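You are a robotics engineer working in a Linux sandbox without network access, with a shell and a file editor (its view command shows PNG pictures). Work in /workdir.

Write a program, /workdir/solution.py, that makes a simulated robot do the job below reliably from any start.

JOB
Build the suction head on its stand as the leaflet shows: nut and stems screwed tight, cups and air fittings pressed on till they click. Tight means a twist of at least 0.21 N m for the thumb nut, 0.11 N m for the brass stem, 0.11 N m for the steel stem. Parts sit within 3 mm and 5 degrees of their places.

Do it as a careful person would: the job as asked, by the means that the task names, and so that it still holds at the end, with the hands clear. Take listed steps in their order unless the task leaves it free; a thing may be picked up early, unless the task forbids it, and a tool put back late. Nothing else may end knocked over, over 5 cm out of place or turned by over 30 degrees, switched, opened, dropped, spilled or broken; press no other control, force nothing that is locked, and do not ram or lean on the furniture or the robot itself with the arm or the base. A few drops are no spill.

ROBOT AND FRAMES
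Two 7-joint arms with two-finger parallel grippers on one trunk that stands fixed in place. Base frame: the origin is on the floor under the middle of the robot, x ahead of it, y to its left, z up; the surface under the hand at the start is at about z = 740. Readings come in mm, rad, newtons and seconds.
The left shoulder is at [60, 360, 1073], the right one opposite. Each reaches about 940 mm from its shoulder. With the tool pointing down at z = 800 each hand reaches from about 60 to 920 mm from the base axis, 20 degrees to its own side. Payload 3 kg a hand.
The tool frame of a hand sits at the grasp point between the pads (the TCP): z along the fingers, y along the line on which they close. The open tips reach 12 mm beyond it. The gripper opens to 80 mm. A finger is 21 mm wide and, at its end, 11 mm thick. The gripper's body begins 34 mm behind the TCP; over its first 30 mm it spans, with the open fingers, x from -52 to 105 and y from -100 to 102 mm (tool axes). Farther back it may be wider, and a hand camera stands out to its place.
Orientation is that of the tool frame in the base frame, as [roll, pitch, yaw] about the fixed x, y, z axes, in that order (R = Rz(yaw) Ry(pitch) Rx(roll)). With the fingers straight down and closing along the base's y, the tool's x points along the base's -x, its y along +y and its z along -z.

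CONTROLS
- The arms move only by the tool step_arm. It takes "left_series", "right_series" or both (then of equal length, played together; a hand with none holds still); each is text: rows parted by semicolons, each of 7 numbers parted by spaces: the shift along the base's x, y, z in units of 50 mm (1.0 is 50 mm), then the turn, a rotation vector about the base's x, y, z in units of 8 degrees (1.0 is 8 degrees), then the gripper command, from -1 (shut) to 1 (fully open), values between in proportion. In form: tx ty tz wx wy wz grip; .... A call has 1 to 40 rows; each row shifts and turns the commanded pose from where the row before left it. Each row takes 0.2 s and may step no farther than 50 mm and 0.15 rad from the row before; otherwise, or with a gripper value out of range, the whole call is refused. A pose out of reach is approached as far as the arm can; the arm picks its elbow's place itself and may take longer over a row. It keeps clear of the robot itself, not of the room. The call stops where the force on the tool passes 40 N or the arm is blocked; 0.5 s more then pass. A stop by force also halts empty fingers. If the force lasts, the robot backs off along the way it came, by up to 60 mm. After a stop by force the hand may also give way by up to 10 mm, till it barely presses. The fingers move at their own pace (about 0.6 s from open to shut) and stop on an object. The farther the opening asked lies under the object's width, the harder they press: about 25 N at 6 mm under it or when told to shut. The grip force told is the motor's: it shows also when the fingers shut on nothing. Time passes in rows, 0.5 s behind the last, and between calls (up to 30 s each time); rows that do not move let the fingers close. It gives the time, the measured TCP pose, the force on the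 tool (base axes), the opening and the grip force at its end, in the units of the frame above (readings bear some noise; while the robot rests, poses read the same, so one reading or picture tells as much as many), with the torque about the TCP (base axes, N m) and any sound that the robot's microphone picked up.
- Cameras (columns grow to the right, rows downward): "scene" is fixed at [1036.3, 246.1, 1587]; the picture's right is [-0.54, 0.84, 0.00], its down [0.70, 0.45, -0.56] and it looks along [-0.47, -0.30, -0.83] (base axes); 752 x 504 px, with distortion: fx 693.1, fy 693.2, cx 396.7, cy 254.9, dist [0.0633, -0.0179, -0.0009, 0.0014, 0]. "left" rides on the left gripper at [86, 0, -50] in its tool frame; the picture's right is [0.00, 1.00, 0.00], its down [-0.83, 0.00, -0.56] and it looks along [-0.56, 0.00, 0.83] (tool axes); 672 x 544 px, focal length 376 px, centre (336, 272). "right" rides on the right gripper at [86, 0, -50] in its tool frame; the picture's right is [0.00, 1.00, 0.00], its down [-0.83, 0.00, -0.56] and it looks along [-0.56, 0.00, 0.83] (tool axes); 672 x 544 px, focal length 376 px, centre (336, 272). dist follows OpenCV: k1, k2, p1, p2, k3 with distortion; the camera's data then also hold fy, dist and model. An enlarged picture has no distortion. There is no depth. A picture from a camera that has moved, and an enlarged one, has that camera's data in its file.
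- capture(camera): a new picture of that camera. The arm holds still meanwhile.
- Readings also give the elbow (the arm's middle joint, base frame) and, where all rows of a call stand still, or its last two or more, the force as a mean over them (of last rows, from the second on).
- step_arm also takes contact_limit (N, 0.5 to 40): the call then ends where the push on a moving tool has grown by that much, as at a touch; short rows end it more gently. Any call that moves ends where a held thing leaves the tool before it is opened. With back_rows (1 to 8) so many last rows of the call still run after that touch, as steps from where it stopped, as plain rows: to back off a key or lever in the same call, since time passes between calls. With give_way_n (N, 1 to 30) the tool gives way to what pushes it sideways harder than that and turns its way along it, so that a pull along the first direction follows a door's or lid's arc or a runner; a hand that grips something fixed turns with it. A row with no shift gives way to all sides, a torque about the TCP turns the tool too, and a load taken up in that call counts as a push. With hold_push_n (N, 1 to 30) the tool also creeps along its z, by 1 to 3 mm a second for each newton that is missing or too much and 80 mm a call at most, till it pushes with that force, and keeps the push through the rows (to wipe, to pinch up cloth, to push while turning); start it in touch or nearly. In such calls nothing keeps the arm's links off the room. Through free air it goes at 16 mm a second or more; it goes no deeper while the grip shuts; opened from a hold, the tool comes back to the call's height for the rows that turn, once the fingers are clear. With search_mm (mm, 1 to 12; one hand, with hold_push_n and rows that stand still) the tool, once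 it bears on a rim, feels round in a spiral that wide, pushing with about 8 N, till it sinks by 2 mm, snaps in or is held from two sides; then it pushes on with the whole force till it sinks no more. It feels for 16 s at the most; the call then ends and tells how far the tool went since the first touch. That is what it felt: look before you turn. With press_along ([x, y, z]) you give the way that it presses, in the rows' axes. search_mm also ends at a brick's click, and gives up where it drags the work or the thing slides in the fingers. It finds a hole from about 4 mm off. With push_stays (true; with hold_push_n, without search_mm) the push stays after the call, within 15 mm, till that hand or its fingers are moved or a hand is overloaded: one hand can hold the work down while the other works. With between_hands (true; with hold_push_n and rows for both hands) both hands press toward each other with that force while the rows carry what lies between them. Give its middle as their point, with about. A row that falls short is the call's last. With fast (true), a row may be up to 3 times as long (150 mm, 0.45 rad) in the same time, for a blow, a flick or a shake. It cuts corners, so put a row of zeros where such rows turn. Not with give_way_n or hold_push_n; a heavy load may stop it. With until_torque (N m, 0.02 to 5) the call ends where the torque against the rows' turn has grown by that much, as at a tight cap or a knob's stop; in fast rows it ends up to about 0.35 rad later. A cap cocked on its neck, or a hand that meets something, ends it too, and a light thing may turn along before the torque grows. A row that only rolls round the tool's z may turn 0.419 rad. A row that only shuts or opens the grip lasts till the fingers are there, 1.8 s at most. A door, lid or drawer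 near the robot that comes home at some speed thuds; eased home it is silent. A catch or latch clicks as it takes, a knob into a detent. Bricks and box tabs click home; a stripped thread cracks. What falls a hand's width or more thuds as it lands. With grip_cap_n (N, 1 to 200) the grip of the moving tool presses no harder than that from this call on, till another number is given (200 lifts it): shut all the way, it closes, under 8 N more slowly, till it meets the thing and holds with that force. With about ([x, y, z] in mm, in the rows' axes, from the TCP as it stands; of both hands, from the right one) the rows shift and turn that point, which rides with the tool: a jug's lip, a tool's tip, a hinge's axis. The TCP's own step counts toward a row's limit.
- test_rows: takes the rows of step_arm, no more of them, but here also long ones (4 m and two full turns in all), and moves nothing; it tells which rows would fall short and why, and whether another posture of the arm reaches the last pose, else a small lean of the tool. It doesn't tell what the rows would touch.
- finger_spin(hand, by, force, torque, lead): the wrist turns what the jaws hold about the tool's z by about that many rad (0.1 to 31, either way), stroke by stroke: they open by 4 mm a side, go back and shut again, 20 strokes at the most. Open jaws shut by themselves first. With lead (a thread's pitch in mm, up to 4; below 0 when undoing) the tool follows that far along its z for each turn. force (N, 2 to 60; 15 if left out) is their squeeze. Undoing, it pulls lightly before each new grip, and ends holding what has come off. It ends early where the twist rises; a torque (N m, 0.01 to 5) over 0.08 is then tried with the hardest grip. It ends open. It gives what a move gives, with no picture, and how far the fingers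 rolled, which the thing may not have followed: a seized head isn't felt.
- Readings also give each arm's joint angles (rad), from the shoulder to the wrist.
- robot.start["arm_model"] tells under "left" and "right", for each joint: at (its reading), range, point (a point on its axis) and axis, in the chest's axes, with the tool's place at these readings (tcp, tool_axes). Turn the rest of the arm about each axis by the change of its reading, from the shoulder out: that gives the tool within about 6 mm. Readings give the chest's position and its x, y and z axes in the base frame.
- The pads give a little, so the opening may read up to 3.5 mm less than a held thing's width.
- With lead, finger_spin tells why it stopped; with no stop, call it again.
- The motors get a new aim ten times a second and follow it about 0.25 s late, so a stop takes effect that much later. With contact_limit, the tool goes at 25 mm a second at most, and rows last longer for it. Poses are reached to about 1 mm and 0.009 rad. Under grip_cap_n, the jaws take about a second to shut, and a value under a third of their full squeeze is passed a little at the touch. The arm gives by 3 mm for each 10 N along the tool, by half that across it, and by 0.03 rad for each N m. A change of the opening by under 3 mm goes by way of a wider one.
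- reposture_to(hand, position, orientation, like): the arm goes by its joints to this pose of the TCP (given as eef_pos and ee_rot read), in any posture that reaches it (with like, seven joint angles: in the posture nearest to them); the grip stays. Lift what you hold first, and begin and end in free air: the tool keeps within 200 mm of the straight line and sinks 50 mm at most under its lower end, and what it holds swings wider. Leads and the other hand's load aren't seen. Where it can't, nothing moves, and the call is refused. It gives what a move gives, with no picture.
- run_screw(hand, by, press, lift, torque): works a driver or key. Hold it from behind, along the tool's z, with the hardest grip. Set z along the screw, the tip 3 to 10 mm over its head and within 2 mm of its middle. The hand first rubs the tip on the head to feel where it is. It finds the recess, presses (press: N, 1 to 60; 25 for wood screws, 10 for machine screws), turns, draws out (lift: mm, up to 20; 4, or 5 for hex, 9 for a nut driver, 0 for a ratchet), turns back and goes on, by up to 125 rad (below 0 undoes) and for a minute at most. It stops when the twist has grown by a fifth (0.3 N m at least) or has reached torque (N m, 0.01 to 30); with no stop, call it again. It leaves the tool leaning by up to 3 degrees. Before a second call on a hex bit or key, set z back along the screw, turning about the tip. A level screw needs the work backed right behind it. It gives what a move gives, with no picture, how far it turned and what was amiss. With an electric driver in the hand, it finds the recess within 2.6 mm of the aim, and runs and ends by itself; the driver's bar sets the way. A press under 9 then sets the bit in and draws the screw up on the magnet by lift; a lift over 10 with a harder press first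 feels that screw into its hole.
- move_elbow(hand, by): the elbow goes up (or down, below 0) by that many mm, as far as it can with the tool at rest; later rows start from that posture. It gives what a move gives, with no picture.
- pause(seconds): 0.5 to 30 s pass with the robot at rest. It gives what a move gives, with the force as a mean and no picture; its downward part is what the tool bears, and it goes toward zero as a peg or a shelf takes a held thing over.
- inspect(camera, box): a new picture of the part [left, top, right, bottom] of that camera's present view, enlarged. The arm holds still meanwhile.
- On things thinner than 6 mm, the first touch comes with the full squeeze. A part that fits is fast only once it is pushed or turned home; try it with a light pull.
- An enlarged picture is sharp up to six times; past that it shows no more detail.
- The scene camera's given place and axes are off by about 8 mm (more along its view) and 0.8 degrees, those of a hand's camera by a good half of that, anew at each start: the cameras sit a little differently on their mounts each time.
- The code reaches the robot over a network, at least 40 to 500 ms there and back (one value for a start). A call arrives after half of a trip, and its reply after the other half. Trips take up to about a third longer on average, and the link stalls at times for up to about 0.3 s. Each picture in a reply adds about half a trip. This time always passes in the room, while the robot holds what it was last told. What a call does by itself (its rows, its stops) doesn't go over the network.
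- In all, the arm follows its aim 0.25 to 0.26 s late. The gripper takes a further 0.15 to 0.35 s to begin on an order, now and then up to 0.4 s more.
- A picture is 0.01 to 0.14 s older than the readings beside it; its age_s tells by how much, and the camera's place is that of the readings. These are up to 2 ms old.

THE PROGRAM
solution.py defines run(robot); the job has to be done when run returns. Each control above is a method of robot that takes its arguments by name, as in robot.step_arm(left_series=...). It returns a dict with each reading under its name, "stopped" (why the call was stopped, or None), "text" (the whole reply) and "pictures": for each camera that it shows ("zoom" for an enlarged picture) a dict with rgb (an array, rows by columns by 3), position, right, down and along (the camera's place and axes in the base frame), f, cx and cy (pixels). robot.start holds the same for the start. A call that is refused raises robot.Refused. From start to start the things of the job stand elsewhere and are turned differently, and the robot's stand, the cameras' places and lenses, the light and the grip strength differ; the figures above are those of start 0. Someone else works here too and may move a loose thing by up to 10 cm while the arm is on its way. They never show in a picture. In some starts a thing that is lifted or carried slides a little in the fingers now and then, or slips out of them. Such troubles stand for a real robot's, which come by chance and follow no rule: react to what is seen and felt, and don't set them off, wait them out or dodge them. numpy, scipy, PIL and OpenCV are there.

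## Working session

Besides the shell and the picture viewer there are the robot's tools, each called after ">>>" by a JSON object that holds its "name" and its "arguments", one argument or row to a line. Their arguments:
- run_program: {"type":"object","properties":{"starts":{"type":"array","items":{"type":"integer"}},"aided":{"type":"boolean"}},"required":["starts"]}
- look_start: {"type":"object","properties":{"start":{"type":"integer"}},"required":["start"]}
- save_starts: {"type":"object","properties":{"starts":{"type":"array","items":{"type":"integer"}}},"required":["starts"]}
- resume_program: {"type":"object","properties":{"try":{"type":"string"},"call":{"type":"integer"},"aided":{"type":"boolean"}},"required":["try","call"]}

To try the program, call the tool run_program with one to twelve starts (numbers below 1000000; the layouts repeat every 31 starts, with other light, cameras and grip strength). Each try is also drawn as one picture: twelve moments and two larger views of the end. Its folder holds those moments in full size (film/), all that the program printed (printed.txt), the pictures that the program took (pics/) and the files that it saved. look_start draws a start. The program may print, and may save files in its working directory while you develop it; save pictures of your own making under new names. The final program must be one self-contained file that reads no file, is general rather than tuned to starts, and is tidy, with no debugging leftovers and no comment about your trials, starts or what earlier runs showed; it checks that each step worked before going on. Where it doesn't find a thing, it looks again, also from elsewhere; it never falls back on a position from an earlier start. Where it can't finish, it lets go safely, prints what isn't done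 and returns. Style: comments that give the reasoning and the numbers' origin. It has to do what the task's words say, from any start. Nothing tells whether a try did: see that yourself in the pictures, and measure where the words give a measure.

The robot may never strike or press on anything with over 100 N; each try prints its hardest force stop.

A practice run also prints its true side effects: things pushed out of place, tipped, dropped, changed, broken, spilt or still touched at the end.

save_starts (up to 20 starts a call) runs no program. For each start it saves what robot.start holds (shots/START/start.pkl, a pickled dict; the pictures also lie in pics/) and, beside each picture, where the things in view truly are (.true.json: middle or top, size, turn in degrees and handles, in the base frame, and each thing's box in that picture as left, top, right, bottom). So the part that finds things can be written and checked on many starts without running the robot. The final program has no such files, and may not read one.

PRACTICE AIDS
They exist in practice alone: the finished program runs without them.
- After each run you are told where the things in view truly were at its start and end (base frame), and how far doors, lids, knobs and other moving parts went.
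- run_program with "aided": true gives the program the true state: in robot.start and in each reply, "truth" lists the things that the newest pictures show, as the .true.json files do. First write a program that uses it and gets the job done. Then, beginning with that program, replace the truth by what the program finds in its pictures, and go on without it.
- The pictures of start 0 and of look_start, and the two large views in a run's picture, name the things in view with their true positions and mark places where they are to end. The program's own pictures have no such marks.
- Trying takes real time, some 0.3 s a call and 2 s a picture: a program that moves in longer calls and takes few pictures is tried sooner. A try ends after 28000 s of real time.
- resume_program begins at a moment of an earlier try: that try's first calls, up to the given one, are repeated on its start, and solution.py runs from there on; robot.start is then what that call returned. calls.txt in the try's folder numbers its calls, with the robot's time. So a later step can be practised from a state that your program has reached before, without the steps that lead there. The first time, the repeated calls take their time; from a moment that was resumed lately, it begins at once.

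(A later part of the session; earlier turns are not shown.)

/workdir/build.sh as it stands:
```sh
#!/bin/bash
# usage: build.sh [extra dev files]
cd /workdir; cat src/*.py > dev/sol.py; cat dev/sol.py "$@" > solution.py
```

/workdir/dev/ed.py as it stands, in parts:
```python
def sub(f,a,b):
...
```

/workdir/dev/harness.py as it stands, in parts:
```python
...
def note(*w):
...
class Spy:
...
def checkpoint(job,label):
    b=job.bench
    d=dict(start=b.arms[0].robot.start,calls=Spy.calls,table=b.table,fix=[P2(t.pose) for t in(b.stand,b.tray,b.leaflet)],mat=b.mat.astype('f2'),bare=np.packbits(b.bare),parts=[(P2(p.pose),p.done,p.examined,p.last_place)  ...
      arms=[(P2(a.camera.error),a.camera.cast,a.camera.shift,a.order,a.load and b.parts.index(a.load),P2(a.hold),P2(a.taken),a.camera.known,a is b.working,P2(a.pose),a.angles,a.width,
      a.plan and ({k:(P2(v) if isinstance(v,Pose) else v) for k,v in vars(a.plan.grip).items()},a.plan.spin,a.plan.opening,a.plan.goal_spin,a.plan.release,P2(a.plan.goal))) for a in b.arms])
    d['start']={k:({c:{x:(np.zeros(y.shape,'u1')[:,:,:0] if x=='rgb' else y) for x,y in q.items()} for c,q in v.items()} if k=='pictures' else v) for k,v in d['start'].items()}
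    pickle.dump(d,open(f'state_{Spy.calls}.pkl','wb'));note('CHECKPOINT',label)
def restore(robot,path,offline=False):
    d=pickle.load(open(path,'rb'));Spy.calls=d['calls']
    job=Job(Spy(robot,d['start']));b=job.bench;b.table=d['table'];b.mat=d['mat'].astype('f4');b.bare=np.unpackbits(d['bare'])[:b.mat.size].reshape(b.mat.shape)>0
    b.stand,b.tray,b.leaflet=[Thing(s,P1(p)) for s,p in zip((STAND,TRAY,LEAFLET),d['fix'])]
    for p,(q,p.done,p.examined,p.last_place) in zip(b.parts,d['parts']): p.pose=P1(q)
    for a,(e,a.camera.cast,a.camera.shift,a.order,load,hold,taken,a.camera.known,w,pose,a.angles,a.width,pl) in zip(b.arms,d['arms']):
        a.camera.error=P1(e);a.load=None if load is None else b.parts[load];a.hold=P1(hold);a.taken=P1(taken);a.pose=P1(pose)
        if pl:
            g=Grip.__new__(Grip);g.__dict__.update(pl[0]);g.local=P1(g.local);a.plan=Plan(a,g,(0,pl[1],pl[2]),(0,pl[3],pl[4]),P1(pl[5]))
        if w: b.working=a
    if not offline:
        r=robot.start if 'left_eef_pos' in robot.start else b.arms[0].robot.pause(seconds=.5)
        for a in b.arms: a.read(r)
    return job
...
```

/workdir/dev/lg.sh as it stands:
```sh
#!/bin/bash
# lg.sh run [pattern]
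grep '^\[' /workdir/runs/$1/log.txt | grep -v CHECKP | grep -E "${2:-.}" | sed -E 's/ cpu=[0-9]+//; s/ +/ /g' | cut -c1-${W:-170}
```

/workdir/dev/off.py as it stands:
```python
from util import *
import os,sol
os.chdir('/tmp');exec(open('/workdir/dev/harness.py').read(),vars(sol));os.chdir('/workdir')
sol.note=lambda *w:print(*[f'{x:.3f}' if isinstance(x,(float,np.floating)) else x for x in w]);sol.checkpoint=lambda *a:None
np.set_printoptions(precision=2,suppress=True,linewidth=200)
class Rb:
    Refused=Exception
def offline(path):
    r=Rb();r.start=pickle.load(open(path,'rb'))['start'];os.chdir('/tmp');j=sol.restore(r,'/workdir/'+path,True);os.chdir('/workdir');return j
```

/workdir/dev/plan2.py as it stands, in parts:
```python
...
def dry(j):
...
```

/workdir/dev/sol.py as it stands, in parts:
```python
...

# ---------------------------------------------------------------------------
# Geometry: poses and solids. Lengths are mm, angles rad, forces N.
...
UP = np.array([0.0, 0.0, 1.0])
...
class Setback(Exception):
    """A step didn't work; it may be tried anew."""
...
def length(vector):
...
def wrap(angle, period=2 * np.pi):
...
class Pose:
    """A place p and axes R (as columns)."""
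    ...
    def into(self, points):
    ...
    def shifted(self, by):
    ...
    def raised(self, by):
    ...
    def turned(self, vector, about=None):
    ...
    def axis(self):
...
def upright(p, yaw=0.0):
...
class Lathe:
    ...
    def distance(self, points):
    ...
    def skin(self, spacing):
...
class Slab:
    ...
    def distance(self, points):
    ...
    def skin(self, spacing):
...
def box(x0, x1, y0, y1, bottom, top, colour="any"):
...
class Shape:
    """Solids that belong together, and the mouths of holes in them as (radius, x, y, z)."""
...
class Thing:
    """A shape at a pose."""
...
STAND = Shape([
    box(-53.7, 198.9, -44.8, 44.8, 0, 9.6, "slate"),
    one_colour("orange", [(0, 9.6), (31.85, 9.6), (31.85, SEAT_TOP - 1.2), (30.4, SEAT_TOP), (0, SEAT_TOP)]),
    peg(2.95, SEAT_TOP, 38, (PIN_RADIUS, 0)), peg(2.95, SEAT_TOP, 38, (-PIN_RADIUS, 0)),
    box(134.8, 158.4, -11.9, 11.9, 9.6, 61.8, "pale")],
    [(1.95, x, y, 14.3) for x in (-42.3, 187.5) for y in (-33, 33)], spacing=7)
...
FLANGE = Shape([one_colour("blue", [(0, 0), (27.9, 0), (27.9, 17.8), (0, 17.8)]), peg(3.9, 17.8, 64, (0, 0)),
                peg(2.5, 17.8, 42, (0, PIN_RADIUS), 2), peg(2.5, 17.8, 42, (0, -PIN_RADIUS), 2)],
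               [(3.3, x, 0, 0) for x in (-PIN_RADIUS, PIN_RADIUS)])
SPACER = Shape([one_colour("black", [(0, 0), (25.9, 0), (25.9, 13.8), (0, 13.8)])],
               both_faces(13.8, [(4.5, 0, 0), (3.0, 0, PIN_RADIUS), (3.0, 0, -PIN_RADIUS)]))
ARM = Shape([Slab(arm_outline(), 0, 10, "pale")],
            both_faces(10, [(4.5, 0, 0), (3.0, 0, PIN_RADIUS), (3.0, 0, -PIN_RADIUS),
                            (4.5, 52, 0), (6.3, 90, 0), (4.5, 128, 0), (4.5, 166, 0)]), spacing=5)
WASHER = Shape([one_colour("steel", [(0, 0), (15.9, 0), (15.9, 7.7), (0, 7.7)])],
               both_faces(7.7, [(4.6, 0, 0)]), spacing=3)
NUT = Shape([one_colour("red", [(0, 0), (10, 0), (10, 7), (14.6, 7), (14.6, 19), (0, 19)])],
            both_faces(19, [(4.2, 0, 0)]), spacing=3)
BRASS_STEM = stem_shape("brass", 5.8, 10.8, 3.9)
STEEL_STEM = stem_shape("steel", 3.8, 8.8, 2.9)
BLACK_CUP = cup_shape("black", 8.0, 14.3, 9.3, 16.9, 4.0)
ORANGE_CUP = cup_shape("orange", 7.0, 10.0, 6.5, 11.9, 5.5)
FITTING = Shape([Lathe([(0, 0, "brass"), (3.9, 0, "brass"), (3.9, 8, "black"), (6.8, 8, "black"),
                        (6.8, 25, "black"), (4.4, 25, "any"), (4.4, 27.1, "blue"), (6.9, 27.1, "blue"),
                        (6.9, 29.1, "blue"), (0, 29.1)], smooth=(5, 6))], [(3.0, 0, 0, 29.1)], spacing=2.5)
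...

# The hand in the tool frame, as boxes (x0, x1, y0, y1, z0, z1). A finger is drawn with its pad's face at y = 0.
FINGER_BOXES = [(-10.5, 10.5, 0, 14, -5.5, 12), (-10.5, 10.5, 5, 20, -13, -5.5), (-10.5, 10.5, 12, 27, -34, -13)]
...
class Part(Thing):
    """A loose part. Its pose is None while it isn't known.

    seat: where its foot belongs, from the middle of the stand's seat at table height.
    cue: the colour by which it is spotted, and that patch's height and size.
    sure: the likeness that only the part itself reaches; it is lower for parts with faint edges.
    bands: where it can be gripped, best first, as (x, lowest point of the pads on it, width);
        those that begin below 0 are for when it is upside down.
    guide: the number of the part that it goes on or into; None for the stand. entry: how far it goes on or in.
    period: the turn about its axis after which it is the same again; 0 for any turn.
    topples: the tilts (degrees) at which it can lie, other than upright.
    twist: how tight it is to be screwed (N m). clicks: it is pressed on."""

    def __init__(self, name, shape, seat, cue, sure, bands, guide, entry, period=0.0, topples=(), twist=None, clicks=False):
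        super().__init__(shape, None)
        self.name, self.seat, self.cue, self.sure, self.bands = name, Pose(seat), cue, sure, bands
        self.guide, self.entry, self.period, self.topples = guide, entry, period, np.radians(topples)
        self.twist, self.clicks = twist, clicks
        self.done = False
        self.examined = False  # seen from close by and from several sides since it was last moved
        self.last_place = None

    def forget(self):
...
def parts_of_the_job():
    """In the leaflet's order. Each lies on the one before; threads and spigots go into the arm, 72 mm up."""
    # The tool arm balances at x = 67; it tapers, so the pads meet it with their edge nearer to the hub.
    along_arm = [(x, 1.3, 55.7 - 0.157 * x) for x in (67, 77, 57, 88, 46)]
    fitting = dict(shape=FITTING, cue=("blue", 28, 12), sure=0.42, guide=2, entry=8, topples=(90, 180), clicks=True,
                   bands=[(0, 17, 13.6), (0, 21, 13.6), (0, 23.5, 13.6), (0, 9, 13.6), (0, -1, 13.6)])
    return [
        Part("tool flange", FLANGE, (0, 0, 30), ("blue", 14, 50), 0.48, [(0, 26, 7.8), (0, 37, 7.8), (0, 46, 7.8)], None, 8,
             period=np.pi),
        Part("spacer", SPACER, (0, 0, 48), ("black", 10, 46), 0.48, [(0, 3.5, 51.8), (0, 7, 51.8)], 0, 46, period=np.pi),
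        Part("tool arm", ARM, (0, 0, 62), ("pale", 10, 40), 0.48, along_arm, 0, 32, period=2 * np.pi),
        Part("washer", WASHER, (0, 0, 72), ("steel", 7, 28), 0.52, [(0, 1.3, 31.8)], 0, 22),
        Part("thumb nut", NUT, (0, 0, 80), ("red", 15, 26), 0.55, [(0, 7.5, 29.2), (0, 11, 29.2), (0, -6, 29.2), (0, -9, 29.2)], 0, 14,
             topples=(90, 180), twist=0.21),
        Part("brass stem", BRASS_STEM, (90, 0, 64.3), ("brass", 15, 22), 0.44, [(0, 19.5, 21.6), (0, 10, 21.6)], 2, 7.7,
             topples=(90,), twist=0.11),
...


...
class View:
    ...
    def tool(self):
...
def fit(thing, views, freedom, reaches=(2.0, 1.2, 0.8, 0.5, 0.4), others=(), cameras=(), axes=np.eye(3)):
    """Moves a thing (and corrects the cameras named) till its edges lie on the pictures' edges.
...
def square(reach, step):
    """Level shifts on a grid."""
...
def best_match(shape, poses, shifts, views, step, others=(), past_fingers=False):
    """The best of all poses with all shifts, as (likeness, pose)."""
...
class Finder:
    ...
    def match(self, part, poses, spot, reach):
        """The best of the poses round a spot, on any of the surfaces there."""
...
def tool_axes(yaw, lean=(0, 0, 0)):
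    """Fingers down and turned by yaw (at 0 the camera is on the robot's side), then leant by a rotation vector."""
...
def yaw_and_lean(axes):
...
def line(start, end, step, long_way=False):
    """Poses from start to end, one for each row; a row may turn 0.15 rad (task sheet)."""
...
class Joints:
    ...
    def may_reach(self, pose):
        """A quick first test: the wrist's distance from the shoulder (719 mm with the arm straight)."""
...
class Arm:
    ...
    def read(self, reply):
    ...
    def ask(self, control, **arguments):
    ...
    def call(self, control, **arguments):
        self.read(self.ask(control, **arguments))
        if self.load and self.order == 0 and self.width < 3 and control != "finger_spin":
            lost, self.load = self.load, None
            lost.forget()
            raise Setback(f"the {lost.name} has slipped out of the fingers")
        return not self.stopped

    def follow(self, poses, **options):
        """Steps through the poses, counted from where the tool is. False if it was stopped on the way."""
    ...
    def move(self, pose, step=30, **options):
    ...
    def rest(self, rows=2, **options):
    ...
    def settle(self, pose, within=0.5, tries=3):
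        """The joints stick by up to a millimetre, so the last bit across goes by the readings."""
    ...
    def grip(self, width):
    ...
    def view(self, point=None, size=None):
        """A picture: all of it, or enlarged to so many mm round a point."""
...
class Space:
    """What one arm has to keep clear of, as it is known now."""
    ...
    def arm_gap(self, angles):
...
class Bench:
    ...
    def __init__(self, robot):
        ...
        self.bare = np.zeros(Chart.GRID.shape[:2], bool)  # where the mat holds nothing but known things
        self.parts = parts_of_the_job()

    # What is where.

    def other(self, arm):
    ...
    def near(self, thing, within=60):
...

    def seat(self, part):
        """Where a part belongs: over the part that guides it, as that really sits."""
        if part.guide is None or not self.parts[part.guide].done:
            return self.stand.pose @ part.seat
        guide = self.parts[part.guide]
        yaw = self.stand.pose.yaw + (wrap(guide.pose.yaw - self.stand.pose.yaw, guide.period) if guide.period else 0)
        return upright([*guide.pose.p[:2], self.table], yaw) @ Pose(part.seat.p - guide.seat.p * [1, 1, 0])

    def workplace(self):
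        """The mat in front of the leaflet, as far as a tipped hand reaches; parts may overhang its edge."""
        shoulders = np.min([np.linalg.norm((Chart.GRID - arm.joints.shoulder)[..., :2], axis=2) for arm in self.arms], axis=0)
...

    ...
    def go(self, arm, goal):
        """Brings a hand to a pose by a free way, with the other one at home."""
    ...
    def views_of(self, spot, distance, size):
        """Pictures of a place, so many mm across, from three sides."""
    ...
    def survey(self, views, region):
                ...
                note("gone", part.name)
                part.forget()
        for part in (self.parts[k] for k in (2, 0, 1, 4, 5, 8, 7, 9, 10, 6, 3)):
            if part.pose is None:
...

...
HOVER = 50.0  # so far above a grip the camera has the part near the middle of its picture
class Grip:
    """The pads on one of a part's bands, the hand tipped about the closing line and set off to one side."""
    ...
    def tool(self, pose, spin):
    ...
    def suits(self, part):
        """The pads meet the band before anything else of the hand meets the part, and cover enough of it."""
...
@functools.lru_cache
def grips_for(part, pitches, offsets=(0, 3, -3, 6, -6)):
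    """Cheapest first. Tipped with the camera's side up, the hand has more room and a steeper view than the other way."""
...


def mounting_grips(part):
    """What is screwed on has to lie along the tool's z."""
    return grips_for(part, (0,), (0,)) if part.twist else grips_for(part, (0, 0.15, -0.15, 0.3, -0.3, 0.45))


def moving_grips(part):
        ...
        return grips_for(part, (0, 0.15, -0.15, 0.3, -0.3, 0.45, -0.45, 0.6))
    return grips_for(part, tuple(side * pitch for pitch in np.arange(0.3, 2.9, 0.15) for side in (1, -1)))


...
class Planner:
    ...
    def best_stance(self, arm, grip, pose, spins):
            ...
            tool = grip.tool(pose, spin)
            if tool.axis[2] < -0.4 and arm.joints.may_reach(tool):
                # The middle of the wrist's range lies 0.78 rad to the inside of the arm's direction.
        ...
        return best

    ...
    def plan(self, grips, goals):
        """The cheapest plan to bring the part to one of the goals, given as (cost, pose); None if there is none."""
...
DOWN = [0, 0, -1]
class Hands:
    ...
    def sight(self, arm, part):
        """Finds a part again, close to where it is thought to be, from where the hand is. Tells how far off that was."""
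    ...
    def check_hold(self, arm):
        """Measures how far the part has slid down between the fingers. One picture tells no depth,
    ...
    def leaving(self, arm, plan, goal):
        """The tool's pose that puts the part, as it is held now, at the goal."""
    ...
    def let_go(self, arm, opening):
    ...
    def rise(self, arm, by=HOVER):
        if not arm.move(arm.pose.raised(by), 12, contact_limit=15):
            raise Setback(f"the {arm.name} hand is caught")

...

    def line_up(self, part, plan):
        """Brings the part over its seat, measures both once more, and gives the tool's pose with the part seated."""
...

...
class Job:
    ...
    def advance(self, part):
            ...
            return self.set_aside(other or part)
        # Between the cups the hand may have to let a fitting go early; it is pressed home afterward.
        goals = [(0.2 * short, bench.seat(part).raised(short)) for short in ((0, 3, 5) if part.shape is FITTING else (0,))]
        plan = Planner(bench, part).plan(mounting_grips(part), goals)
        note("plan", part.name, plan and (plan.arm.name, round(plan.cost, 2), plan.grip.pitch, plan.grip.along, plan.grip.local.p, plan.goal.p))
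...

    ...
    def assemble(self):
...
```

>>> {"name": "resume_program", "arguments": {
  "try": "017_start3",
  "call": 364,
  "aided": true
}}

```text
start 3: the program ran to its end; ended at 1527 s after 430 calls; force stops 0; side effects: none; picture: runs/018_start3/film.png
truly, at the start (base frame, mm): tool flange middle [708.0, -50.0, 772.0], turned 19.0 degrees; spacer middle [722.0, 125.0, 747.0], turned 153.0 degrees; tool arm middle [766.0, -134.0, 745.0], turned 179.0 degrees; thick washer middle [779.0, 41.0, 744.0], turned 3.0 degrees; brass stem middle [345.0, -106.0, 770.0], turned -17.0 degrees; suction cup middle [464.0, -172.0, 753.0], turned 169.0 degrees; steel stem middle [445.0, 110.0, 770.0], turned 107.0 degrees; suction cup middle [615.0, -138.0, 753.0], turned -72.0 degrees; air fitting middle [617.0, -26.0, 754.0], turned 94.0 degrees; air fitting middle [379.0, -191.0, 754.0], turned -18.0 degrees; thumb nut middle [854.0, -40.0, 749.0], turned -154.0 degrees; leaflet middle [566.0, -320.0, 873.0], turned 178.0 degrees
truly, at the end (base frame, mm): tool flange middle [685.0, 50.0, 802.0], turned 1.0 degrees; spacer middle [685.0, 50.0, 795.0], turned -179.0 degrees; tool arm middle [609.0, 48.0, 807.0], turned -179.0 degrees; thick washer middle [685.0, 49.0, 816.0], turned 82.0 degrees; brass stem middle [345.0, -106.0, 770.0], turned -17.0 degrees; suction cup middle [464.0, -172.0, 753.0], turned 169.0 degrees; steel stem middle [519.0, 47.0, 834.0], turned -173.0 degrees; suction cup middle [615.0, -138.0, 753.0], turned -72.0 degrees; air fitting middle [617.0, -26.0, 754.0], turned 94.0 degrees; air fitting middle [379.0, -191.0, 754.0], turned -18.0 degrees; thumb nut middle [685.0, 50.0, 829.0], turned 79.0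 degrees; leaflet middle [566.0, -320.0, 873.0], turned 178.0 degrees
```

```bash
cd /workdir && head -3 runs/018_start3/log.txt; tail -12 runs/018_start3/log.txt; python3 - <<'E'
import re,numpy as np
D={}
for l in open('/workdir/runs/018_start3/log.txt'):
    m=re.match(r'\[.*?\] (-?\d+) (-?\d+) \[(.*)\] (\w+)',l)
    if m: D[int(m[1]),int(m[2])]=(np.array(m[3].split(),float),m[4]=='True')
xs=sorted({k[0] for k in D});ys=sorted({k[1] for k in D})
print('y\\x  '+''.join(f'{x:5d}' for x in xs))
for y in ys: print(f'{y:5d}'+''.join('     ' if (x,y) not in D else f'{-D[x,y][0][2]:5.0f}' if D[x,y][1] else '    .' for x in xs))
E
```

```text
[371 t=832 cpu=3] 0.692 [517.65  50.73 804.5 ]
[374 t=837 cpu=3] 26 0 [ 26.22  -1.48 -34.76] True
[377 t=840 cpu=3] 32 0 [ 31.99  -0.37 -34.67] True
[758 t=1464 cpu=6] -62 18 [-61.38  18.2  -83.13] False
[761 t=1470 cpu=6] -62 0 [-61.02   0.17 -83.97] False
[764 t=1475 cpu=6] -54 0 [-55.22  -0.27 -53.82] True
[767 t=1479 cpu=6] -46 0 [-44.26  -0.22 -45.48] True
[770 t=1482 cpu=6] -38 0 [-37.08   0.14 -43.28] True
[773 t=1486 cpu=6] -32 0 [-31.25   0.42 -34.7 ] True
[776 t=1489 cpu=6] -26 0 [-25.35   0.34 -34.47] True
[781 t=1505 cpu=6] 80 -30 [ 79.73 -30.5  -85.79] False
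[784 t=1511 cpu=6] 80 -45 [ 80.01 -45.99 -83.27] False
[787 t=1516 cpu=6] 46 -60 [ 47.55 -60.49 -56.02] True
[790 t=1521 cpu=6] 0 -104 [  -1.36 -104.09  -42.67] True
[793 t=1526 cpu=6] 0 -110 [   0.49 -110.85  -62.32] True
y\x    -62  -54  -46  -38  -32  -26  -20    0   20   26   32   38   46   56   68   80   95  108  118
 -110                                      62                                                       
 -104                                      43                                                       
  -60                                                               56                              
  -45                                                                               .               
  -30                                                                               .               
    0    .   54   45   43   35   34                  35   35   43   76   77   71   59   50   66    .
   18    .   54   46   46   37   35                  35   35   61   72    .    .    .   80   73    .
   30    .    .   67   58   36   35                  35   36   53   65    .    .    .    .    .    .
   45    .   79   57   48   35   35   35        35   35   36   47   57   72    .    .    .    .    .
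   60    .   73   56   43   35   35   35        35   35   42   48   58   76    .    .    .    .    .
   70                                      33                                                       
   80             68   43   35   35   35        35   35   36   57   69    .    .                    
   95              .   64   35   35   34        35   35   43   78    .    .    .                    
  104              .   43   43   43   42   43   43   43   43    .    .    .    .                    
  110              .    .    .    .   79   75    .    .    .    .    .    .    .                    
```

```bash
cd /workdir && cat > dev/x5.py <<'E'

def run(robot):
    import traceback
    job=restore(robot,'/workdir/runs/017_start3/state_364.pkl');b=job.bench
    try:
        arm=b.arms[0];p=b.parts[6]
        b.working=arm
        v=b.views_of(p.middle,200,100);note(fit(p,v,[3,3,0,0,0,0]),p.pose.p)
        top=p.pose.p+UP*60.3;arm.order=60
        pts=[(0,y) for y in (20,23,26,28,31,38,41,44,47,50,53,56,59,62,65)]+[(x,38) for x in (10,12,14,16,19)]
        def pose(x,y,d):
            R=tool_axes(-np.pi/2);return Pose(top-R@[x,y,-d],R)
        b.go(arm,pose(*pts[0],-25))
        for x,y in pts:
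            arm.follow(line(arm.pose,pose(x,y,-16),30)+[pose(x,y,-16)]);arm.settle(pose(x,y,0),.3)
            arm.move(arm.pose.raised(-52),4,contact_limit=2.5)
            q=arm.pose.into(top);note(x,y-30,q-[0,arm.width/2,0],bool(arm.stopped),arm.width)
            arm.move(arm.pose.raised(-q[2]+16),35)
    except Exception: note('CRASH',traceback.format_exc())
E
./build.sh dev/harness.py dev/x5.py
```

```text
(no output)
```

>>> {"name": "resume_program", "arguments": {
  "try": "017_start3",
  "call": 364,
  "aided": true
}}

```text
start 3: the program ran to its end; ended at 957 s after 115 calls; force stops 0; side effects: none; picture: runs/019_start3/film.png
truly, at the start (base frame, mm): tool flange middle [708.0, -50.0, 772.0], turned 19.0 degrees; spacer middle [722.0, 125.0, 747.0], turned 153.0 degrees; tool arm middle [766.0, -134.0, 745.0], turned 179.0 degrees; thick washer middle [779.0, 41.0, 744.0], turned 3.0 degrees; brass stem middle [345.0, -106.0, 770.0], turned -17.0 degrees; suction cup middle [464.0, -172.0, 753.0], turned 169.0 degrees; steel stem middle [445.0, 110.0, 770.0], turned 107.0 degrees; suction cup middle [615.0, -138.0, 753.0], turned -72.0 degrees; air fitting middle [617.0, -26.0, 754.0], turned 94.0 degrees; air fitting middle [379.0, -191.0, 754.0], turned -18.0 degrees; thumb nut middle [854.0, -40.0, 749.0], turned -154.0 degrees; leaflet middle [566.0, -320.0, 873.0], turned 178.0 degrees
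truly, at the end (base frame, mm): tool flange middle [685.0, 50.0, 802.0], turned 0.0 degrees; spacer middle [685.0, 50.0, 795.0], turned 180.0 degrees; tool arm middle [608.0, 49.0, 807.0], turned -180.0 degrees; thick washer middle [685.0, 49.0, 816.0], turned 81.0 degrees; brass stem middle [345.0, -106.0, 770.0], turned -17.0 degrees; suction cup middle [464.0, -172.0, 753.0], turned 169.0 degrees; steel stem middle [519.0, 49.0, 834.0], turned -174.0 degrees; suction cup middle [615.0, -138.0, 753.0], turned -72.0 degrees; air fitting middle [617.0, -26.0, 754.0], turned 94.0 degrees; air fitting middle [379.0, -191.0, 754.0], turned -18.0 degrees; thumb nut middle [685.0, 50.0, 829.0], turned 78.0 degrees; leaflet middle [566.0, -320.0, 873.0], turned 178.0 degrees
```

```bash
cd /workdir && dev/lg.sh 019_start3 | cut -d']' -f2-
```

```text
 0.717 [517.42 50.84 804.5 ]
 0 -10 [ 0.61 -10.82 -34.46] True 60.000
 0 -7 [ 0.06 -6.88 3.14] True 60.000
 0 -4 [ 1.27 -4.68 3.15] True 60.000
 0 -2 [-0.69 -2.23 11.31] True 60.000
 0 1 [-0.88 1.18 11.52] True 60.400
 0 8 [ 0.34 7.63 11.24] True 59.900
 0 11 [-0.26 11.15 11.33] True 59.900
 0 14 [ 1.25 13.01 9.64] True 59.900
 0 17 [ 1.04 16.56 3.36] True 59.900
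 0 20 [ 0.52 19.28 -4.61] True 59.900
 0 23 [-0.4 22.63 -5.61] True 59.800
 0 26 [ 0.22 25.9 -12.58] True 59.800
 0 29 [ 1.58 28.81 -31. ] True 59.800
 0 32 [ 0.48 32.07 -31.61] True 59.800
 0 35 [ 0.66 36.74 -32.36] True 59.800
 10 8 [11. 7.8 11.14] True 59.800
 12 8 [12.4 8.6 11.24] True 59.800
 14 8 [14.06 6.73 3.35] True 59.800
 16 8 [16.03 8.84 3.27] True 59.800
 19 8 [18.12 6.61 3.41] True 60.000
```

```bash
cd /workdir && cat > dev/e.py <<'E'
import sys;sys.path.insert(0,'/workdir/dev')
s=open('/workdir/src/20_shapes.py').read()
a=s.index('# The hand in the tool frame');
new='''# The hand in the tool frame, as seen and as felt with a pin: boxes (x0, x1, y0, y1, z0, z1) and a rim round each.
# A finger is drawn with its pad's face at y = 0. The body bulges in two balls; the last three are its plug and camera.
FINGER_BOXES = [(-10.5, 10.5, 0, 12.5, 4, 12, 0), (-10.5, 10.5, 0, 16.5, -5.5, 4, 0),
                (-10.5, 10.5, 5, 21, -23, -5.5, 0), (-10.5, 10.5, 11, 31, -34, -23, 0)]
BODY_BOXES = [(-31.5, 31.5, -103, 103, -134, -34.5, 0), (0, 0, 51, 51, -86, -86, 53), (0, 0, 0, 0, -215, -130, 48),
              (-52, -31, -16, 16, -80, -41.5, 0), (31, 80, -10, 10, -96, -66, 0), (76, 110, -13, 13, -81, -44, 0)]
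FINGER = Shape([box(*corners[:6]) for corners in FINGER_BOXES], spacing=8)
LENS = Pose([86, 0, -50], [[0, -0.8266, -0.5628], [1, 0, 0], [0, -0.5628, 0.8266]])


def fingers(tool, width):
    return [Thing(FINGER, tool @ upright([0, side * width / 2, 0], np.pi * (side < 0))) for side in (1, -1)]


class Hand:
    """The hand's room at one opening. It is the same on both sides of its xz plane, so one side stands for both."""

    def __init__(self, width):
        boxes = np.array(BODY_BOXES + FINGER_BOXES, np.float32)
        spans, self.rims = boxes[:, :6].reshape(-1, 3, 2), boxes[:, 6]
        spans[len(BODY_BOXES):, 1] += width / 2
        self.centres, self.halves = spans.mean(2), (spans[..., 1] - spans[..., 0]) / 2

    def gap(self, tool, points, most):
        """From the nearest of the points, told up to the given distance."""
        local = tool.into(points).astype(np.float32)
        local[:, 1] = np.abs(local[:, 1])
        local = local[(local[:, 2] < 12 + most) & (local[:, 1] < 105 + most) & (np.abs(local[:, 0] - 29) < 82 + most)]
        x, y, z = (np.abs(local[:, k] - self.centres[:, k, None]) - self.halves[:, k, None] for k in range(3))
        outside = np.sqrt(np.maximum(x, 0) ** 2 + np.maximum(y, 0) ** 2 + np.maximum(z, 0) ** 2)
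        inside = np.minimum(np.maximum(np.maximum(x, y), z), 0)
        return float((outside + inside - self.rims[:, None]).min(initial=most))

    def lowest(self, tool, fingers_only=False):
        up = tool.R[2] * [1, -np.sign(tool.R[2, 1]), 1]
        heights = self.centres @ up - self.halves @ np.abs(up) - self.rims
        return tool.p[2] + float(heights[len(BODY_BOXES) * fingers_only:].min())


'''
open('/workdir/src/20_shapes.py','w').write(s[:a]+new)
E
python3 dev/e.py; ./build.sh dev/harness.py; cat > dev/q.py <<'E'
from off import *
from sol import *
import re
D={}
pts=np.concatenate([STEEL_STEM.cloud,STEEL_STEM.solids[0].skin(1)[0]])-UP*60.3
for l in open('/workdir/runs/018_start3/log.txt'):
    m=re.match(r'\[.*?\] (-?\d+) (-?\d+) \[(.*)\] (\w+)',l)
    if m: D[int(m[1]),int(m[2])]=(Hand(0).gap(Pose(),pts*[1,1,-1]+np.array(m[3].split(),float),20),m[4]=='True')
xs=sorted({k[0] for k in D});ys=sorted({k[1] for k in D})
print('y\\x  '+''.join(f'{x:5d}' for x in xs))
for y in ys: print(f'{y:5d}'+''.join('     ' if (x,y) not in D else f'{D[x,y][0]:5.1f}' if D[x,y][1] else '    .' if D[x,y][0]>0 else f'({D[x,y][0]:3.0f})' for x in xs))
E
PYTHONPATH=$PYTHONPATH:dev python3 dev/q.py
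```

```text
y\x    -62  -54  -46  -38  -32  -26  -20    0   20   26   32   38   46   56   68   80   95  108  118
 -110                                     0.5                                                       
 -104                                    -1.8                                                       
  -60                                                              2.7                              
  -45                                                                               .               
  -30                                                                               .               
    0    . -4.2 -4.0 -1.8 -0.2  0.0                -0.3 -0.2 -0.8 -9.8 -9.9 -5.0 -7.4 -5.8 -9.2( -1)
   18    . -3.0 -0.3 -1.1 -1.7 -0.2                -0.3 -0.3 -0.0  0.5( -2)    .( -3) -4.8 -2.6    .
   30    .( -2) -2.7 -2.7 -1.4 -0.3                -0.4 -0.9 -0.8  0.5    .    .    .    .    .    .
   45    . -2.7 -0.9 -0.4 -0.1 -0.2 -0.2      -0.2 -0.3 -0.6 -1.0  0.6  0.2    .    .    .    .    .
   60    . -0.7  0.6 -0.8 -0.2 -0.2 -0.2      -0.3 -0.1 -1.4 -0.2  1.0 -0.1    .    .    .    .    .
   70                                     1.1                                                       
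   80            1.2 -0.5 -0.1 -0.3 -0.3      -0.5 -0.1 -1.1 -0.4  1.2    .    .                    
   95              . -0.8 -0.1 -0.1  0.1      -0.2 -0.2 -1.4 -1.9    .    .    .                    
  104              . -0.7 -1.7 -2.0 -1.7 -2.2 -1.9 -2.5 -1.3( -2)    .    .    .                    
  110              .    .( -1)( -2) -2.9 -1.1( -2)( -1)( -1)( -0)    .    .    .                    
```

```bash
cd /workdir && ls v/ | head -40; ls runs/00[3-5]*/pics | head -40 | tr '\n' ' '
```

```text
a.png
b.png
f0.png
f10.png
f12.png
f15.png
f23.png
f29.png
f3.png
f5.png
f6.png
f7.png
runs/003_start5/pics: 000_left.json 000_left.png 000_right.json 000_right.png 000_scene.json 000_scene.png 001_zoom.json 001_zoom.png 002_zoom.json 002_zoom.png 003_zoom.json 003_zoom.png 004_zoom.json 004_zoom.png 005_zoom.json 005_zoom.png 006_zoom.json 006_zoom.png 007_zoom.json 007_zoom.png 008_zoom.json 008_zoom.png 009_zoom.json 009_zoom.png 010_zoom.json 010_zoom.png 011_zoom.json 011_zoom.png  runs/004_start3/pics: 000_left.json 000_left.png 000_right.json 000_right.png 000_scene.json 000_scene.png 011_left.json 011_left.png  
```

View /workdir/runs/003_start5/pics/001_zoom.png

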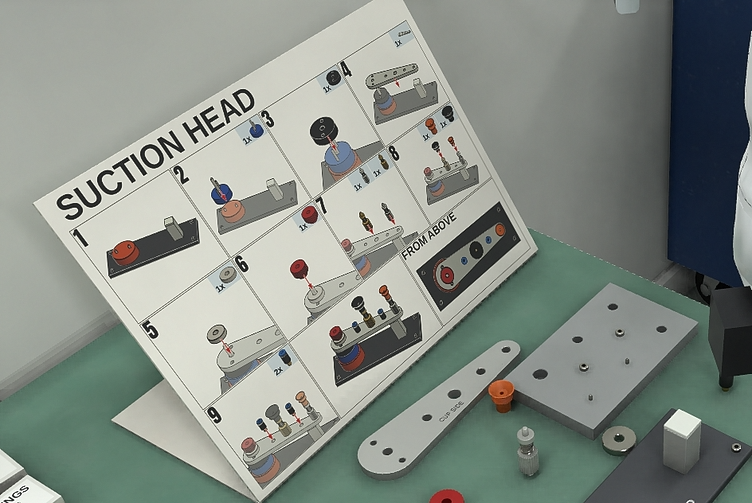

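```bash
cd /workdir && cat > dev/e.py <<'E'
import sys,re;sys.path.insert(0,'/workdir/dev')
from ed import sub
sub('20_shapes.py','(-31.5, 31.5, -103, 103, -134, -34.5, 0), (0, 0, 51, 51, -86, -86, 53)','(-31.5, 31.5, -102, 102, -134, -34.3, 0), (0, 0, 51, 51, -86, -86, 54)')
s=open('/workdir/src/25_parts.py').read()
s=s.replace('''    guide: the number of the part that it goes on or into; None for the stand. entry: how far it goes on or in.
''','''    entry: how far it goes on or in, and how much of that it has to be screwed or pressed.
''').replace('bands, guide, entry, period','bands, entry, period').replace('''        self.guide, self.entry, self.period, self.topples = guide, entry, period, np.radians(topples)''','''        (self.entry, self.driven), self.period, self.topples = entry, period, np.radians(topples)''')
a=s.index('    fitting = dict(')
s=s[:a]+'''    fitting = dict(shape=FITTING, cue=("blue", 28, 12), sure=0.42, entry=(8, 4), topples=(90, 180), clicks=True,
                   bands=[(0, 14, 13.6), (0, 18, 13.6), (0, 10, 13.6), (0, 21, 13.6), (0, -1, 13.6)])
    return [
        Part("tool flange", FLANGE, (0, 0, 30), ("blue", 14, 50), 0.48, [(0, 26, 7.8), (0, 37, 7.8), (0, 46, 7.8)], (8, 0),
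             period=np.pi, topples=(90,)),
        Part("spacer", SPACER, (0, 0, 48), ("black", 10, 46), 0.48, [(0, 2.5, 51.8), (0, 7, 51.8)], (46, 0),
             period=np.pi, topples=(90,)),
        Part("tool arm", ARM, (0, 0, 62), ("pale", 10, 40), 0.48, along_arm, (32, 0), period=2 * np.pi),
        Part("washer", WASHER, (0, 0, 72), ("steel", 7, 28), 0.52, [(0, 1.3, 31.8)], (22, 0), topples=(90,)),
        Part("thumb nut", NUT, (0, 0, 80), ("red", 15, 26), 0.55,
             [(0, 7.5, 29.2), (0, 11, 29.2), (0, -6, 29.2), (0, -9, 29.2)], (13.5, 7), topples=(90, 180), twist=0.21),
        Part("brass stem", BRASS_STEM, (90, 0, 64.3), ("brass", 15, 22), 0.44,
             [(0, 19.5, 21.6), (0, 15, 21.6), (0, 23, 21.6), (0, 10, 21.6)], (7.5, 3.3), topples=(90,), twist=0.11),
        Part("steel stem", STEEL_STEM, (166, 0, 64.3), ("steel", 52, 15), 0.47,
             [(0, 19.5, 17.6), (0, 15, 17.6), (0, 23, 17.6), (0, 10, 17.6)], (7.5, 3.3), topples=(90,), twist=0.11),
        Part("black cup", BLACK_CUP, (90, 0, 117), ("black", 18, 26), 0.53,
             [(0, 13, 33.8), (0, 18, 33.8), (0, -3, 28.6), (0, -6, 28.6)], (7.6, 4), topples=(68, 180), clicks=True),
        Part("orange cup", ORANGE_CUP, (166, 0, 117), ("orange", 17, 20), 0.53,
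             [(0, 13, 23.8), (0, 18, 23.8), (0, -3, 20), (0, -6, 20)], (7.6, 4), topples=(80, 180), clicks=True),
        Part("inner air fitting", seat=(52, 0, 64), **fitting),
        Part("outer air fitting", seat=(128, 0, 64), **fitting)]


'''
open('/workdir/src/25_parts.py','w').write(s)

s=open('/workdir/src/55_bench.py').read()
a=s.index('    def seat(');b=s.index('    def workplace(')
s=s[:a]+'''    def seat(self, part):
        return self.stand.pose @ upright([0, 0, 0], self.swing) @ part.seat

    def swung(self, swing):
        self.swing = swing
        for part in self.parts:
            if part.done:
                part.pose = self.seat(part)

'''+s[b:]
s=s.replace('''        self.parts = parts_of_the_job()
''','''        self.parts = parts_of_the_job()
        self.swing = 0.0  # pins and dowels have play, so the head can swing about its stud by a degree or two
        self.blocked = []  # tool poses on the way down to which the hand met something
''')
open('/workdir/src/55_bench.py','w').write(s)

sub('60_grips.py','grips_for(part, (0, 0.15, -0.15, 0.3, -0.3, 0.45))','grips_for(part, (0, 0.15, -0.15, 0.3, -0.3, 0.45) + (0.75, 0.85, 0.95, 1.05) * (part.shape is FITTING))')
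sub('60_grips.py','offsets=(0, 3, -3, 6, -6)','offsets=(0, 3, -3, 6, -6, 8, -8)')
sub('60_grips.py','np.arange(0.3, 2.9, 0.15)','np.arange(0.3, 2.9, 0.075)')
sub('60_grips.py','''            if tool.axis[2] < -0.4 and arm.joints.may_reach(tool):''','''            tried = any(length(tool.p - bad.p) < 12 and abs(tool.R[:, 1] @ bad.R[:, 1]) > 0.9 and tool.axis @ bad.axis > 0.98
                        for bad in self.bench.blocked)
            if tool.axis[2] < -0.3 and arm.joints.may_reach(tool) and not tried:''')

sub('40_arm.py','''        if self.load and self.order == 0 and self.width < 3 and control != "finger_spin":
            lost, self.load = self.load, None
            lost.forget()
            raise Setback(f"the {lost.name} has slipped out of the fingers")
        return not self.stopped
''','''        if self.load and ("left the tool" in (self.stopped or "") or self.width < 3):
            part = self.load
            self.read(self.ask("pause", seconds=1.0))
            if self.width < 3:
                self.load = None
                part.forget()
                self.grip(10)
            raise Setback(f"the {part.name} has slipped")
        return not self.stopped
''')

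s=open('/workdir/src/70_job.py').read()
a=s.index('    def line_up(');b=s.index('# ------',a)
s=s[:a]+'''    def measure_head(self, arm, guide, spot):
        """Finds the flange or the tool arm on the stand, and with it how far the head has swung. Gives its place."""
        bench = self.bench
        views, others = [arm.view(spot, 85), arm.view()], bench.near(guide) + [arm.load] * bool(arm.load)
        poses = [bench.seat(guide).turned(UP * (swing - bench.swing)) for swing in np.arange(-0.05, 0.051, 0.01)]
        thing = Thing(guide.shape, best_match(guide.shape, poses, square(1.5, 1.5), views, 1.5, others, True)[1])
        share = fit(thing, views, [1, 1, 0, 0, 0, 0.015], others=others)
        off = thing.pose.p - bench.seat(guide).p
        note("head", off, bench.swing, wrap(thing.pose.yaw - bench.stand.pose.yaw), share)
        if share < 0.45 or length(off) > 2.5:
            return np.zeros(3)
        bench.swung(wrap(thing.pose.yaw - bench.stand.pose.yaw))
        return off

    def line_up(self, part, plan):
        """Brings the part over its seat, measures both once more, and gives the tool's pose with the part seated."""
        arm, bench, off = plan.arm, self.bench, np.zeros(3)
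        bench.go(arm, self.leaving(arm, plan, bench.seat(part)).raised(max(HOVER, part.entry + 15)))
        flange, _, tool_arm = bench.parts[:3]
        if flange.done and part is not tool_arm:
            off = self.measure_head(arm, tool_arm if tool_arm.done else flange, bench.seat(part).p + UP * part.entry)
        self.check_hold(arm)
        return self.leaving(arm, plan, bench.seat(part).shifted(off))

    def enter(self, arm, part, tool):
        """Lowers the part till it bears. Where that is on a rim or a pin, it is felt round for the way in."""
        def left():
            return arm.pose.p[2] - tool.p[2]

        if arm.move(tool.raised(part.entry + 3), 12, contact_limit=6):
            arm.settle(tool, 0.4)
            arm.move(arm.pose.raised(-left() - 2), 3, contact_limit=5)
        note("lower", part.name, arm.pose.p - tool.p, arm.force, bool(arm.stopped))
        for width in (3, 4, 6):
            if left() < part.driven + 1.8 or left() > part.entry + 3.5:
                break
            if part.period and left() < part.entry - 4 or part.period and width > 3:
                # Its holes have to meet two pins: under a light push it is turned to and fro.
                hub = part.pose.p
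                arm.follow([arm.pose.turned(UP * 0.07 * np.sin(a), hub) for a in np.arange(1, 17) * np.pi / 8],
                           hold_push_n=4, press_along=DOWN, give_way_n=4)
                note("wiggle", arm.pose.p - tool.p, arm.force, arm.stopped)
            if left() > part.driven + 1.8:
                arm.rest(5, hold_push_n=8, search_mm=width, press_along=DOWN)
                note("search", arm.pose.p - tool.p, arm.force, arm.stopped)
        if left() > part.driven + 1.8:
            raise Setback(f"the {part.name} doesn't go in")

    def screw(self, arm, part, tool):
        arm.load = None
        for _ in range(5):
            arm.call("finger_spin", hand=arm.name, by=31, force=15, torque=1.5 * part.twist, lead=1.25)
            note("spin", arm.pose.p - tool.p, arm.width, arm.text[arm.text.find("fingers rolled"):].replace("\\n", " "))
            if arm.stopped:
                break
        arm.order = arm.width

    def press(self, arm, part, tool):
        for push in (10, 15, 20, 25, 30):
            arm.rest(5, hold_push_n=push, press_along=DOWN)
            note("press", push, arm.pose.p - tool.p, arm.force, arm.width, arm.stopped, "click" in arm.text)
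            if "click" in arm.text:
                break

    def mount(self, part, plan):
        arm, bench = plan.arm, self.bench
        tool = self.line_up(part, plan)
        checkpoint(self, "over " + part.name)
        self.enter(arm, part, tool)
        if part.twist:
            self.screw(arm, part, tool)
        elif part.clicks:
            self.press(arm, part, tool)
        self.let_go(arm, plan.release)
        part.pose, part.done = bench.seat(part), True
        self.rise(arm)
        if part.shape in (FLANGE, ARM):
            self.measure_head(arm, part, part.pose.p + 20 * UP)
        self.sight(arm, part)
        part.pose = bench.seat(part)


'''+s[b:]
s=s.replace('''            part.forget()
            raise Setback(f"the hand met''','''            bench.blocked.append(tool)
            part.forget()
            raise Setback(f"the hand met''')
s=s.replace('''        # Between the cups the hand may have to let a fitting go early; it is pressed home afterward.
        goals = [(0.2 * short, bench.seat(part).raised(short)) for short in ((0, 3, 5) if part.shape is FITTING else (0,))]
''','''        goals = [(0.0, bench.seat(part))]
''')
s=s.replace('''        if not arm.move(arm.pose.raised(by), 12, contact_limit=15):''','''        if by > 1 and not arm.move(arm.pose.raised(by), 12, contact_limit=15):''')
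open('/workdir/src/70_job.py','w').write(s)
s=open('/workdir/dev/harness.py').read()
s=s.replace("calls=Spy.calls,table=b.table,","calls=Spy.calls,table=b.table,swing=b.swing,").replace("b.table=d['table'];","b.table=d['table'];b.swing=d.get('swing',0.);")
open('/workdir/dev/harness.py','w').write(s)
E
python3 dev/e.py; cat > dev/x6.py <<'E'

def run(robot):
    import traceback
    job=restore(robot,'/workdir/runs/017_start3/state_364.pkl');b=job.bench;b.swung(0)
    try: job.assemble()
    except Exception: note('CRASH',traceback.format_exc())
E
./build.sh dev/harness.py dev/x6.py; cat > dev/q.py <<'E'
from off import *
from sol import *
from plan2 import dry
j=offline('runs/017_start3/state_364.pkl');j.bench.swung(0);dry(j)
j=offline('runs/013_start3/state_129.pkl');b=j.bench;a=b.arms[0];print(a.pose.p,yaw_and_lean(a.pose.R),a.angles,b.arms[1].pose.p)
S=Space(b,a);print(S.gap(a.pose),S.arm_gap(a.angles),S.lowest(a.pose))
E
PYTHONPATH=$PYTHONPATH:dev python3 dev/q.py; dev/tx.sh 013_start3 123 128 | cut -c1-200
```

```text
Still running in the background as job /tmp/bash_jobs.1000/170a5de1de78 (pid 4368).
```

```bash
cat /tmp/bash_jobs.1000/170a5de1de78/stdout /tmp/bash_jobs.1000/170a5de1de78/stderr; kill -- -$(cat /tmp/bash_jobs.1000/170a5de1de78/pid); ps aux | grep python | head -5
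```

```text
agent     4377 99.6  0.0      0     0 ?        Z    11:12   9:44 [python3.13] <defunct>
agent     4397  0.0  0.0   4320  2696 ?        S    11:21   0:00 grep python
```

```bash
cd /workdir && cat > dev/r.sh <<'E'
#!/bin/bash
# r.sh script [args]: runs a dev script with a time limit
cd /workdir; OMP_NUM_THREADS=1 OPENBLAS_NUM_THREADS=1 PYTHONPATH=$PYTHONPATH:dev timeout -s INT ${T:-90} python3 -u "$@" 2>&1 | tail -${N:-40} | cut -c1-${W:-200}
E
chmod +x dev/r.sh; T=40 dev/r.sh dev/q.py
```

```text
plan brass stem ('right', np.float64(0.0), 0, 0, array([ 0. ,  0. , 31.5]), array([594.99,  49.93, 804.49]))
plan black cup ('left', np.float64(0.4), 0, 0, array([ 0.,  0., 25.]), array([594.99,  49.93, 857.19]))
plan orange cup ('left', np.float64(0.0), 0, 0, array([ 0.,  0., 25.]), array([518.99,  49.8 , 857.19]))
plan inner air fitting ('left', np.float64(1.26), 0.3, 0, array([ 3. ,  0. , 25.6]), array([632.99,  50.  , 804.2 ]))
Traceback (most recent call last):
  File "/workdir/dev/q.py", line 4, in <module>
    j=offline('runs/017_start3/state_364.pkl');j.bench.swung(0);dry(j)
                                                                ~~~^^^
  File "/workdir/dev/plan2.py", line 20, in dry
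    t=time.time();j.assemble();print(f'{time.time()-t:.1f}s')
                  ~~~~~~~~~~^^
  File "/workdir/dev/sol.py", line 1952, in assemble
    self.advance(part)
    ~~~~~~~~~~~~^^^^^^
  File "/workdir/dev/sol.py", line 1916, in advance
    plan = Planner(bench, part).plan(mounting_grips(part), goals)
  File "/workdir/dev/sol.py", line 1650, in plan
    take = spare > least + 0.3 and self.best_stance(arm, grip, part.pose, spins)
                                   ~~~~~~~~~~~~~~~~^^^^^^^^^^^^^^^^^^^^^^^^^^^^^
  File "/workdir/dev/sol.py", line 1622, in best_stance
    and space.reaches(tool) and space.reaches(tool.raised(HOVER + 30)):
                                ~~~~~~~~~~~~~^^^^^^^^^^^^^^^^^^^^^^^^^
  File "/workdir/dev/sol.py", line 1219, in reaches
    angles = self.arm.joints.solve(tool)
  File "/workdir/dev/sol.py", line 1063, in solve
    error = np.r_[pose.p - tool.p, 300 * cv2.Rodrigues(pose.R @ tool.R.T)[0].ravel()]
                                         ~~~~~~~~~~~~~^^^^^^^^^^^^^^^^^^^
KeyboardInterrupt
```

```bash
cd /workdir && cat > dev/q.py <<'E'
from off import *
from sol import *
P=parts_of_the_job()
for p in P: p.pose=p.seat
F=P[10]
things=[Thing(STAND,Pose())]+P[:10]
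cloud=np.concatenate([t.cloud for t in things])
for band in [(0,10,13.6),(0,14,13.6),(0,18,13.6),(0,21,13.6)]:
  for pitch in (.75,.9,1.05,1.2,1.35,1.5):
    row=[]
    for off in (-8,-4,0,4,8):
        g=Grip(band,pitch,off,0)
        if not g.suits(F): row.append('      -      ');continue
        best=max((min(Hand(w).gap(g.tool(F.pose,s).raised(h),cloud,9) for h in (0,8,20)),s) for s in np.radians([90,80,70,100,110]) for w in (18,))
        row.append(f'{best[0]:5.1f}@{np.degrees(best[1]):3.0f} {Hand(20).lowest(g.tool(Pose(),0)):3.0f}')
    print(band[1],pitch,' |'.join(row))
E
dev/r.sh dev/q.py
```

```text
10 0.75 -18.6@ 90   1 |-14.4@ 90   5 |-10.3@ 90   9 | -8.5@ 90   7 | -3.1@ 90   3
10 0.9 -11.1@ 90   1 | -6.1@ 90   5 | -5.6@ 90   8 | -3.5@ 90   9 | -2.1@ 80   4
10 1.05       -       | -3.1@ 90  -5 | -1.4@ 80  -2 | -0.1@ 90  -0 | -1.2@ 90  -4
10 1.2       -       | -1.5@ 80 -14 | -1.4@ 80 -12 | -0.0@ 90 -11 |  0.4@ 90 -11
10 1.35       -       | -1.4@ 80 -22 | -1.2@ 90 -21 |  0.7@ 90 -20 |  1.9@ 90 -19
10 1.5       -       | -1.4@ 80 -29 | -0.9@ 90 -28 |  1.1@ 90 -28 |  1.9@ 90 -28
14 0.75 -18.3@ 90   5 |-13.6@ 90   9 |-10.6@ 90  13 | -6.7@ 90  11 | -5.8@ 90   7
14 0.9 -10.0@ 90   5 | -8.7@ 90   9 | -5.8@ 90  12 | -2.1@ 90  13 | -0.2@ 90   8
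14 1.05  -5.7@ 90  -3 | -2.6@ 90  -1 | -1.7@ 90   2 |  1.2@ 90   4 |  1.7@ 90  -0
14 1.2       -       | -1.4@ 80 -10 | -1.2@ 90  -8 |  0.9@ 90  -7 |  1.9@ 90  -7
14 1.35       -       | -1.4@ 80 -18 | -1.2@ 90 -17 |  0.9@ 90 -16 |  2.1@ 90 -15
14 1.5       -       | -1.4@ 80 -25 | -0.9@ 90 -24 |  1.3@ 90 -24 |  2.2@ 90 -24
18 0.75 -17.5@ 90   9 |-13.3@ 90  13 |-10.3@ 90  17 | -8.5@ 90  15 | -3.7@ 90  11
18 0.9 -11.6@ 90   9 | -8.4@ 90  13 | -5.6@ 90  16 | -3.5@ 90  17 |  0.4@ 90  12
18 1.05       -       | -4.9@ 90   3 | -0.5@ 90   6 | -0.2@ 90   8 |  1.9@ 90   4
18 1.2       -       | -1.4@ 80  -6 | -0.3@ 90  -4 |  1.7@ 90  -3 |  2.2@ 90  -3
18 1.35       -       | -1.4@ 80 -14 | -0.5@ 90 -13 |  1.6@ 90 -12 |  2.3@ 90 -11
18 1.5       -       | -1.4@ 80 -21 | -0.6@ 90 -20 |  1.6@ 90 -20 |  2.3@ 90 -20
21 0.75 -16.6@ 90  12 |-14.0@ 90  16 | -8.1@ 90  20 | -7.4@ 90  18 | -5.1@ 90  14
21 0.9 -11.7@ 90  12 | -7.9@ 90  16 | -6.4@ 90  19 | -3.1@ 90  20 |  0.3@ 90  15
21 1.05  -7.7@ 90   4 | -3.6@ 90   6 | -2.1@ 80   9 | -1.9@ 80  11 |  2.2@ 90   7
21 1.2       -       | -1.6@ 80  -3 | -0.3@ 90  -1 |  0.2@ 90   0 |  1.8@ 90   0
21 1.35       -       | -1.4@ 80 -11 | -0.3@ 90 -10 |  1.7@ 90  -9 |  2.6@ 90  -8
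21 1.5       -       | -1.4@ 80 -18 | -0.4@ 90 -17 |  1.7@ 90 -17 |  2.4@ 90 -17
```

```bash
cd /workdir && cat > dev/x6.py <<'E'

def run(robot):
    import traceback
    job=restore(robot,'/workdir/runs/017_start3/state_364.pkl');b=job.bench;b.swung(0)
    real=job.advance
    def adv(part):
        if part is b.parts[10]: raise KeyError
        real(part)
    job.advance=adv
    try: job.assemble()
    except Exception: note('CRASH',traceback.format_exc()[-200:])
E
./build.sh dev/harness.py dev/x6.py
```

```text
(no output)
```

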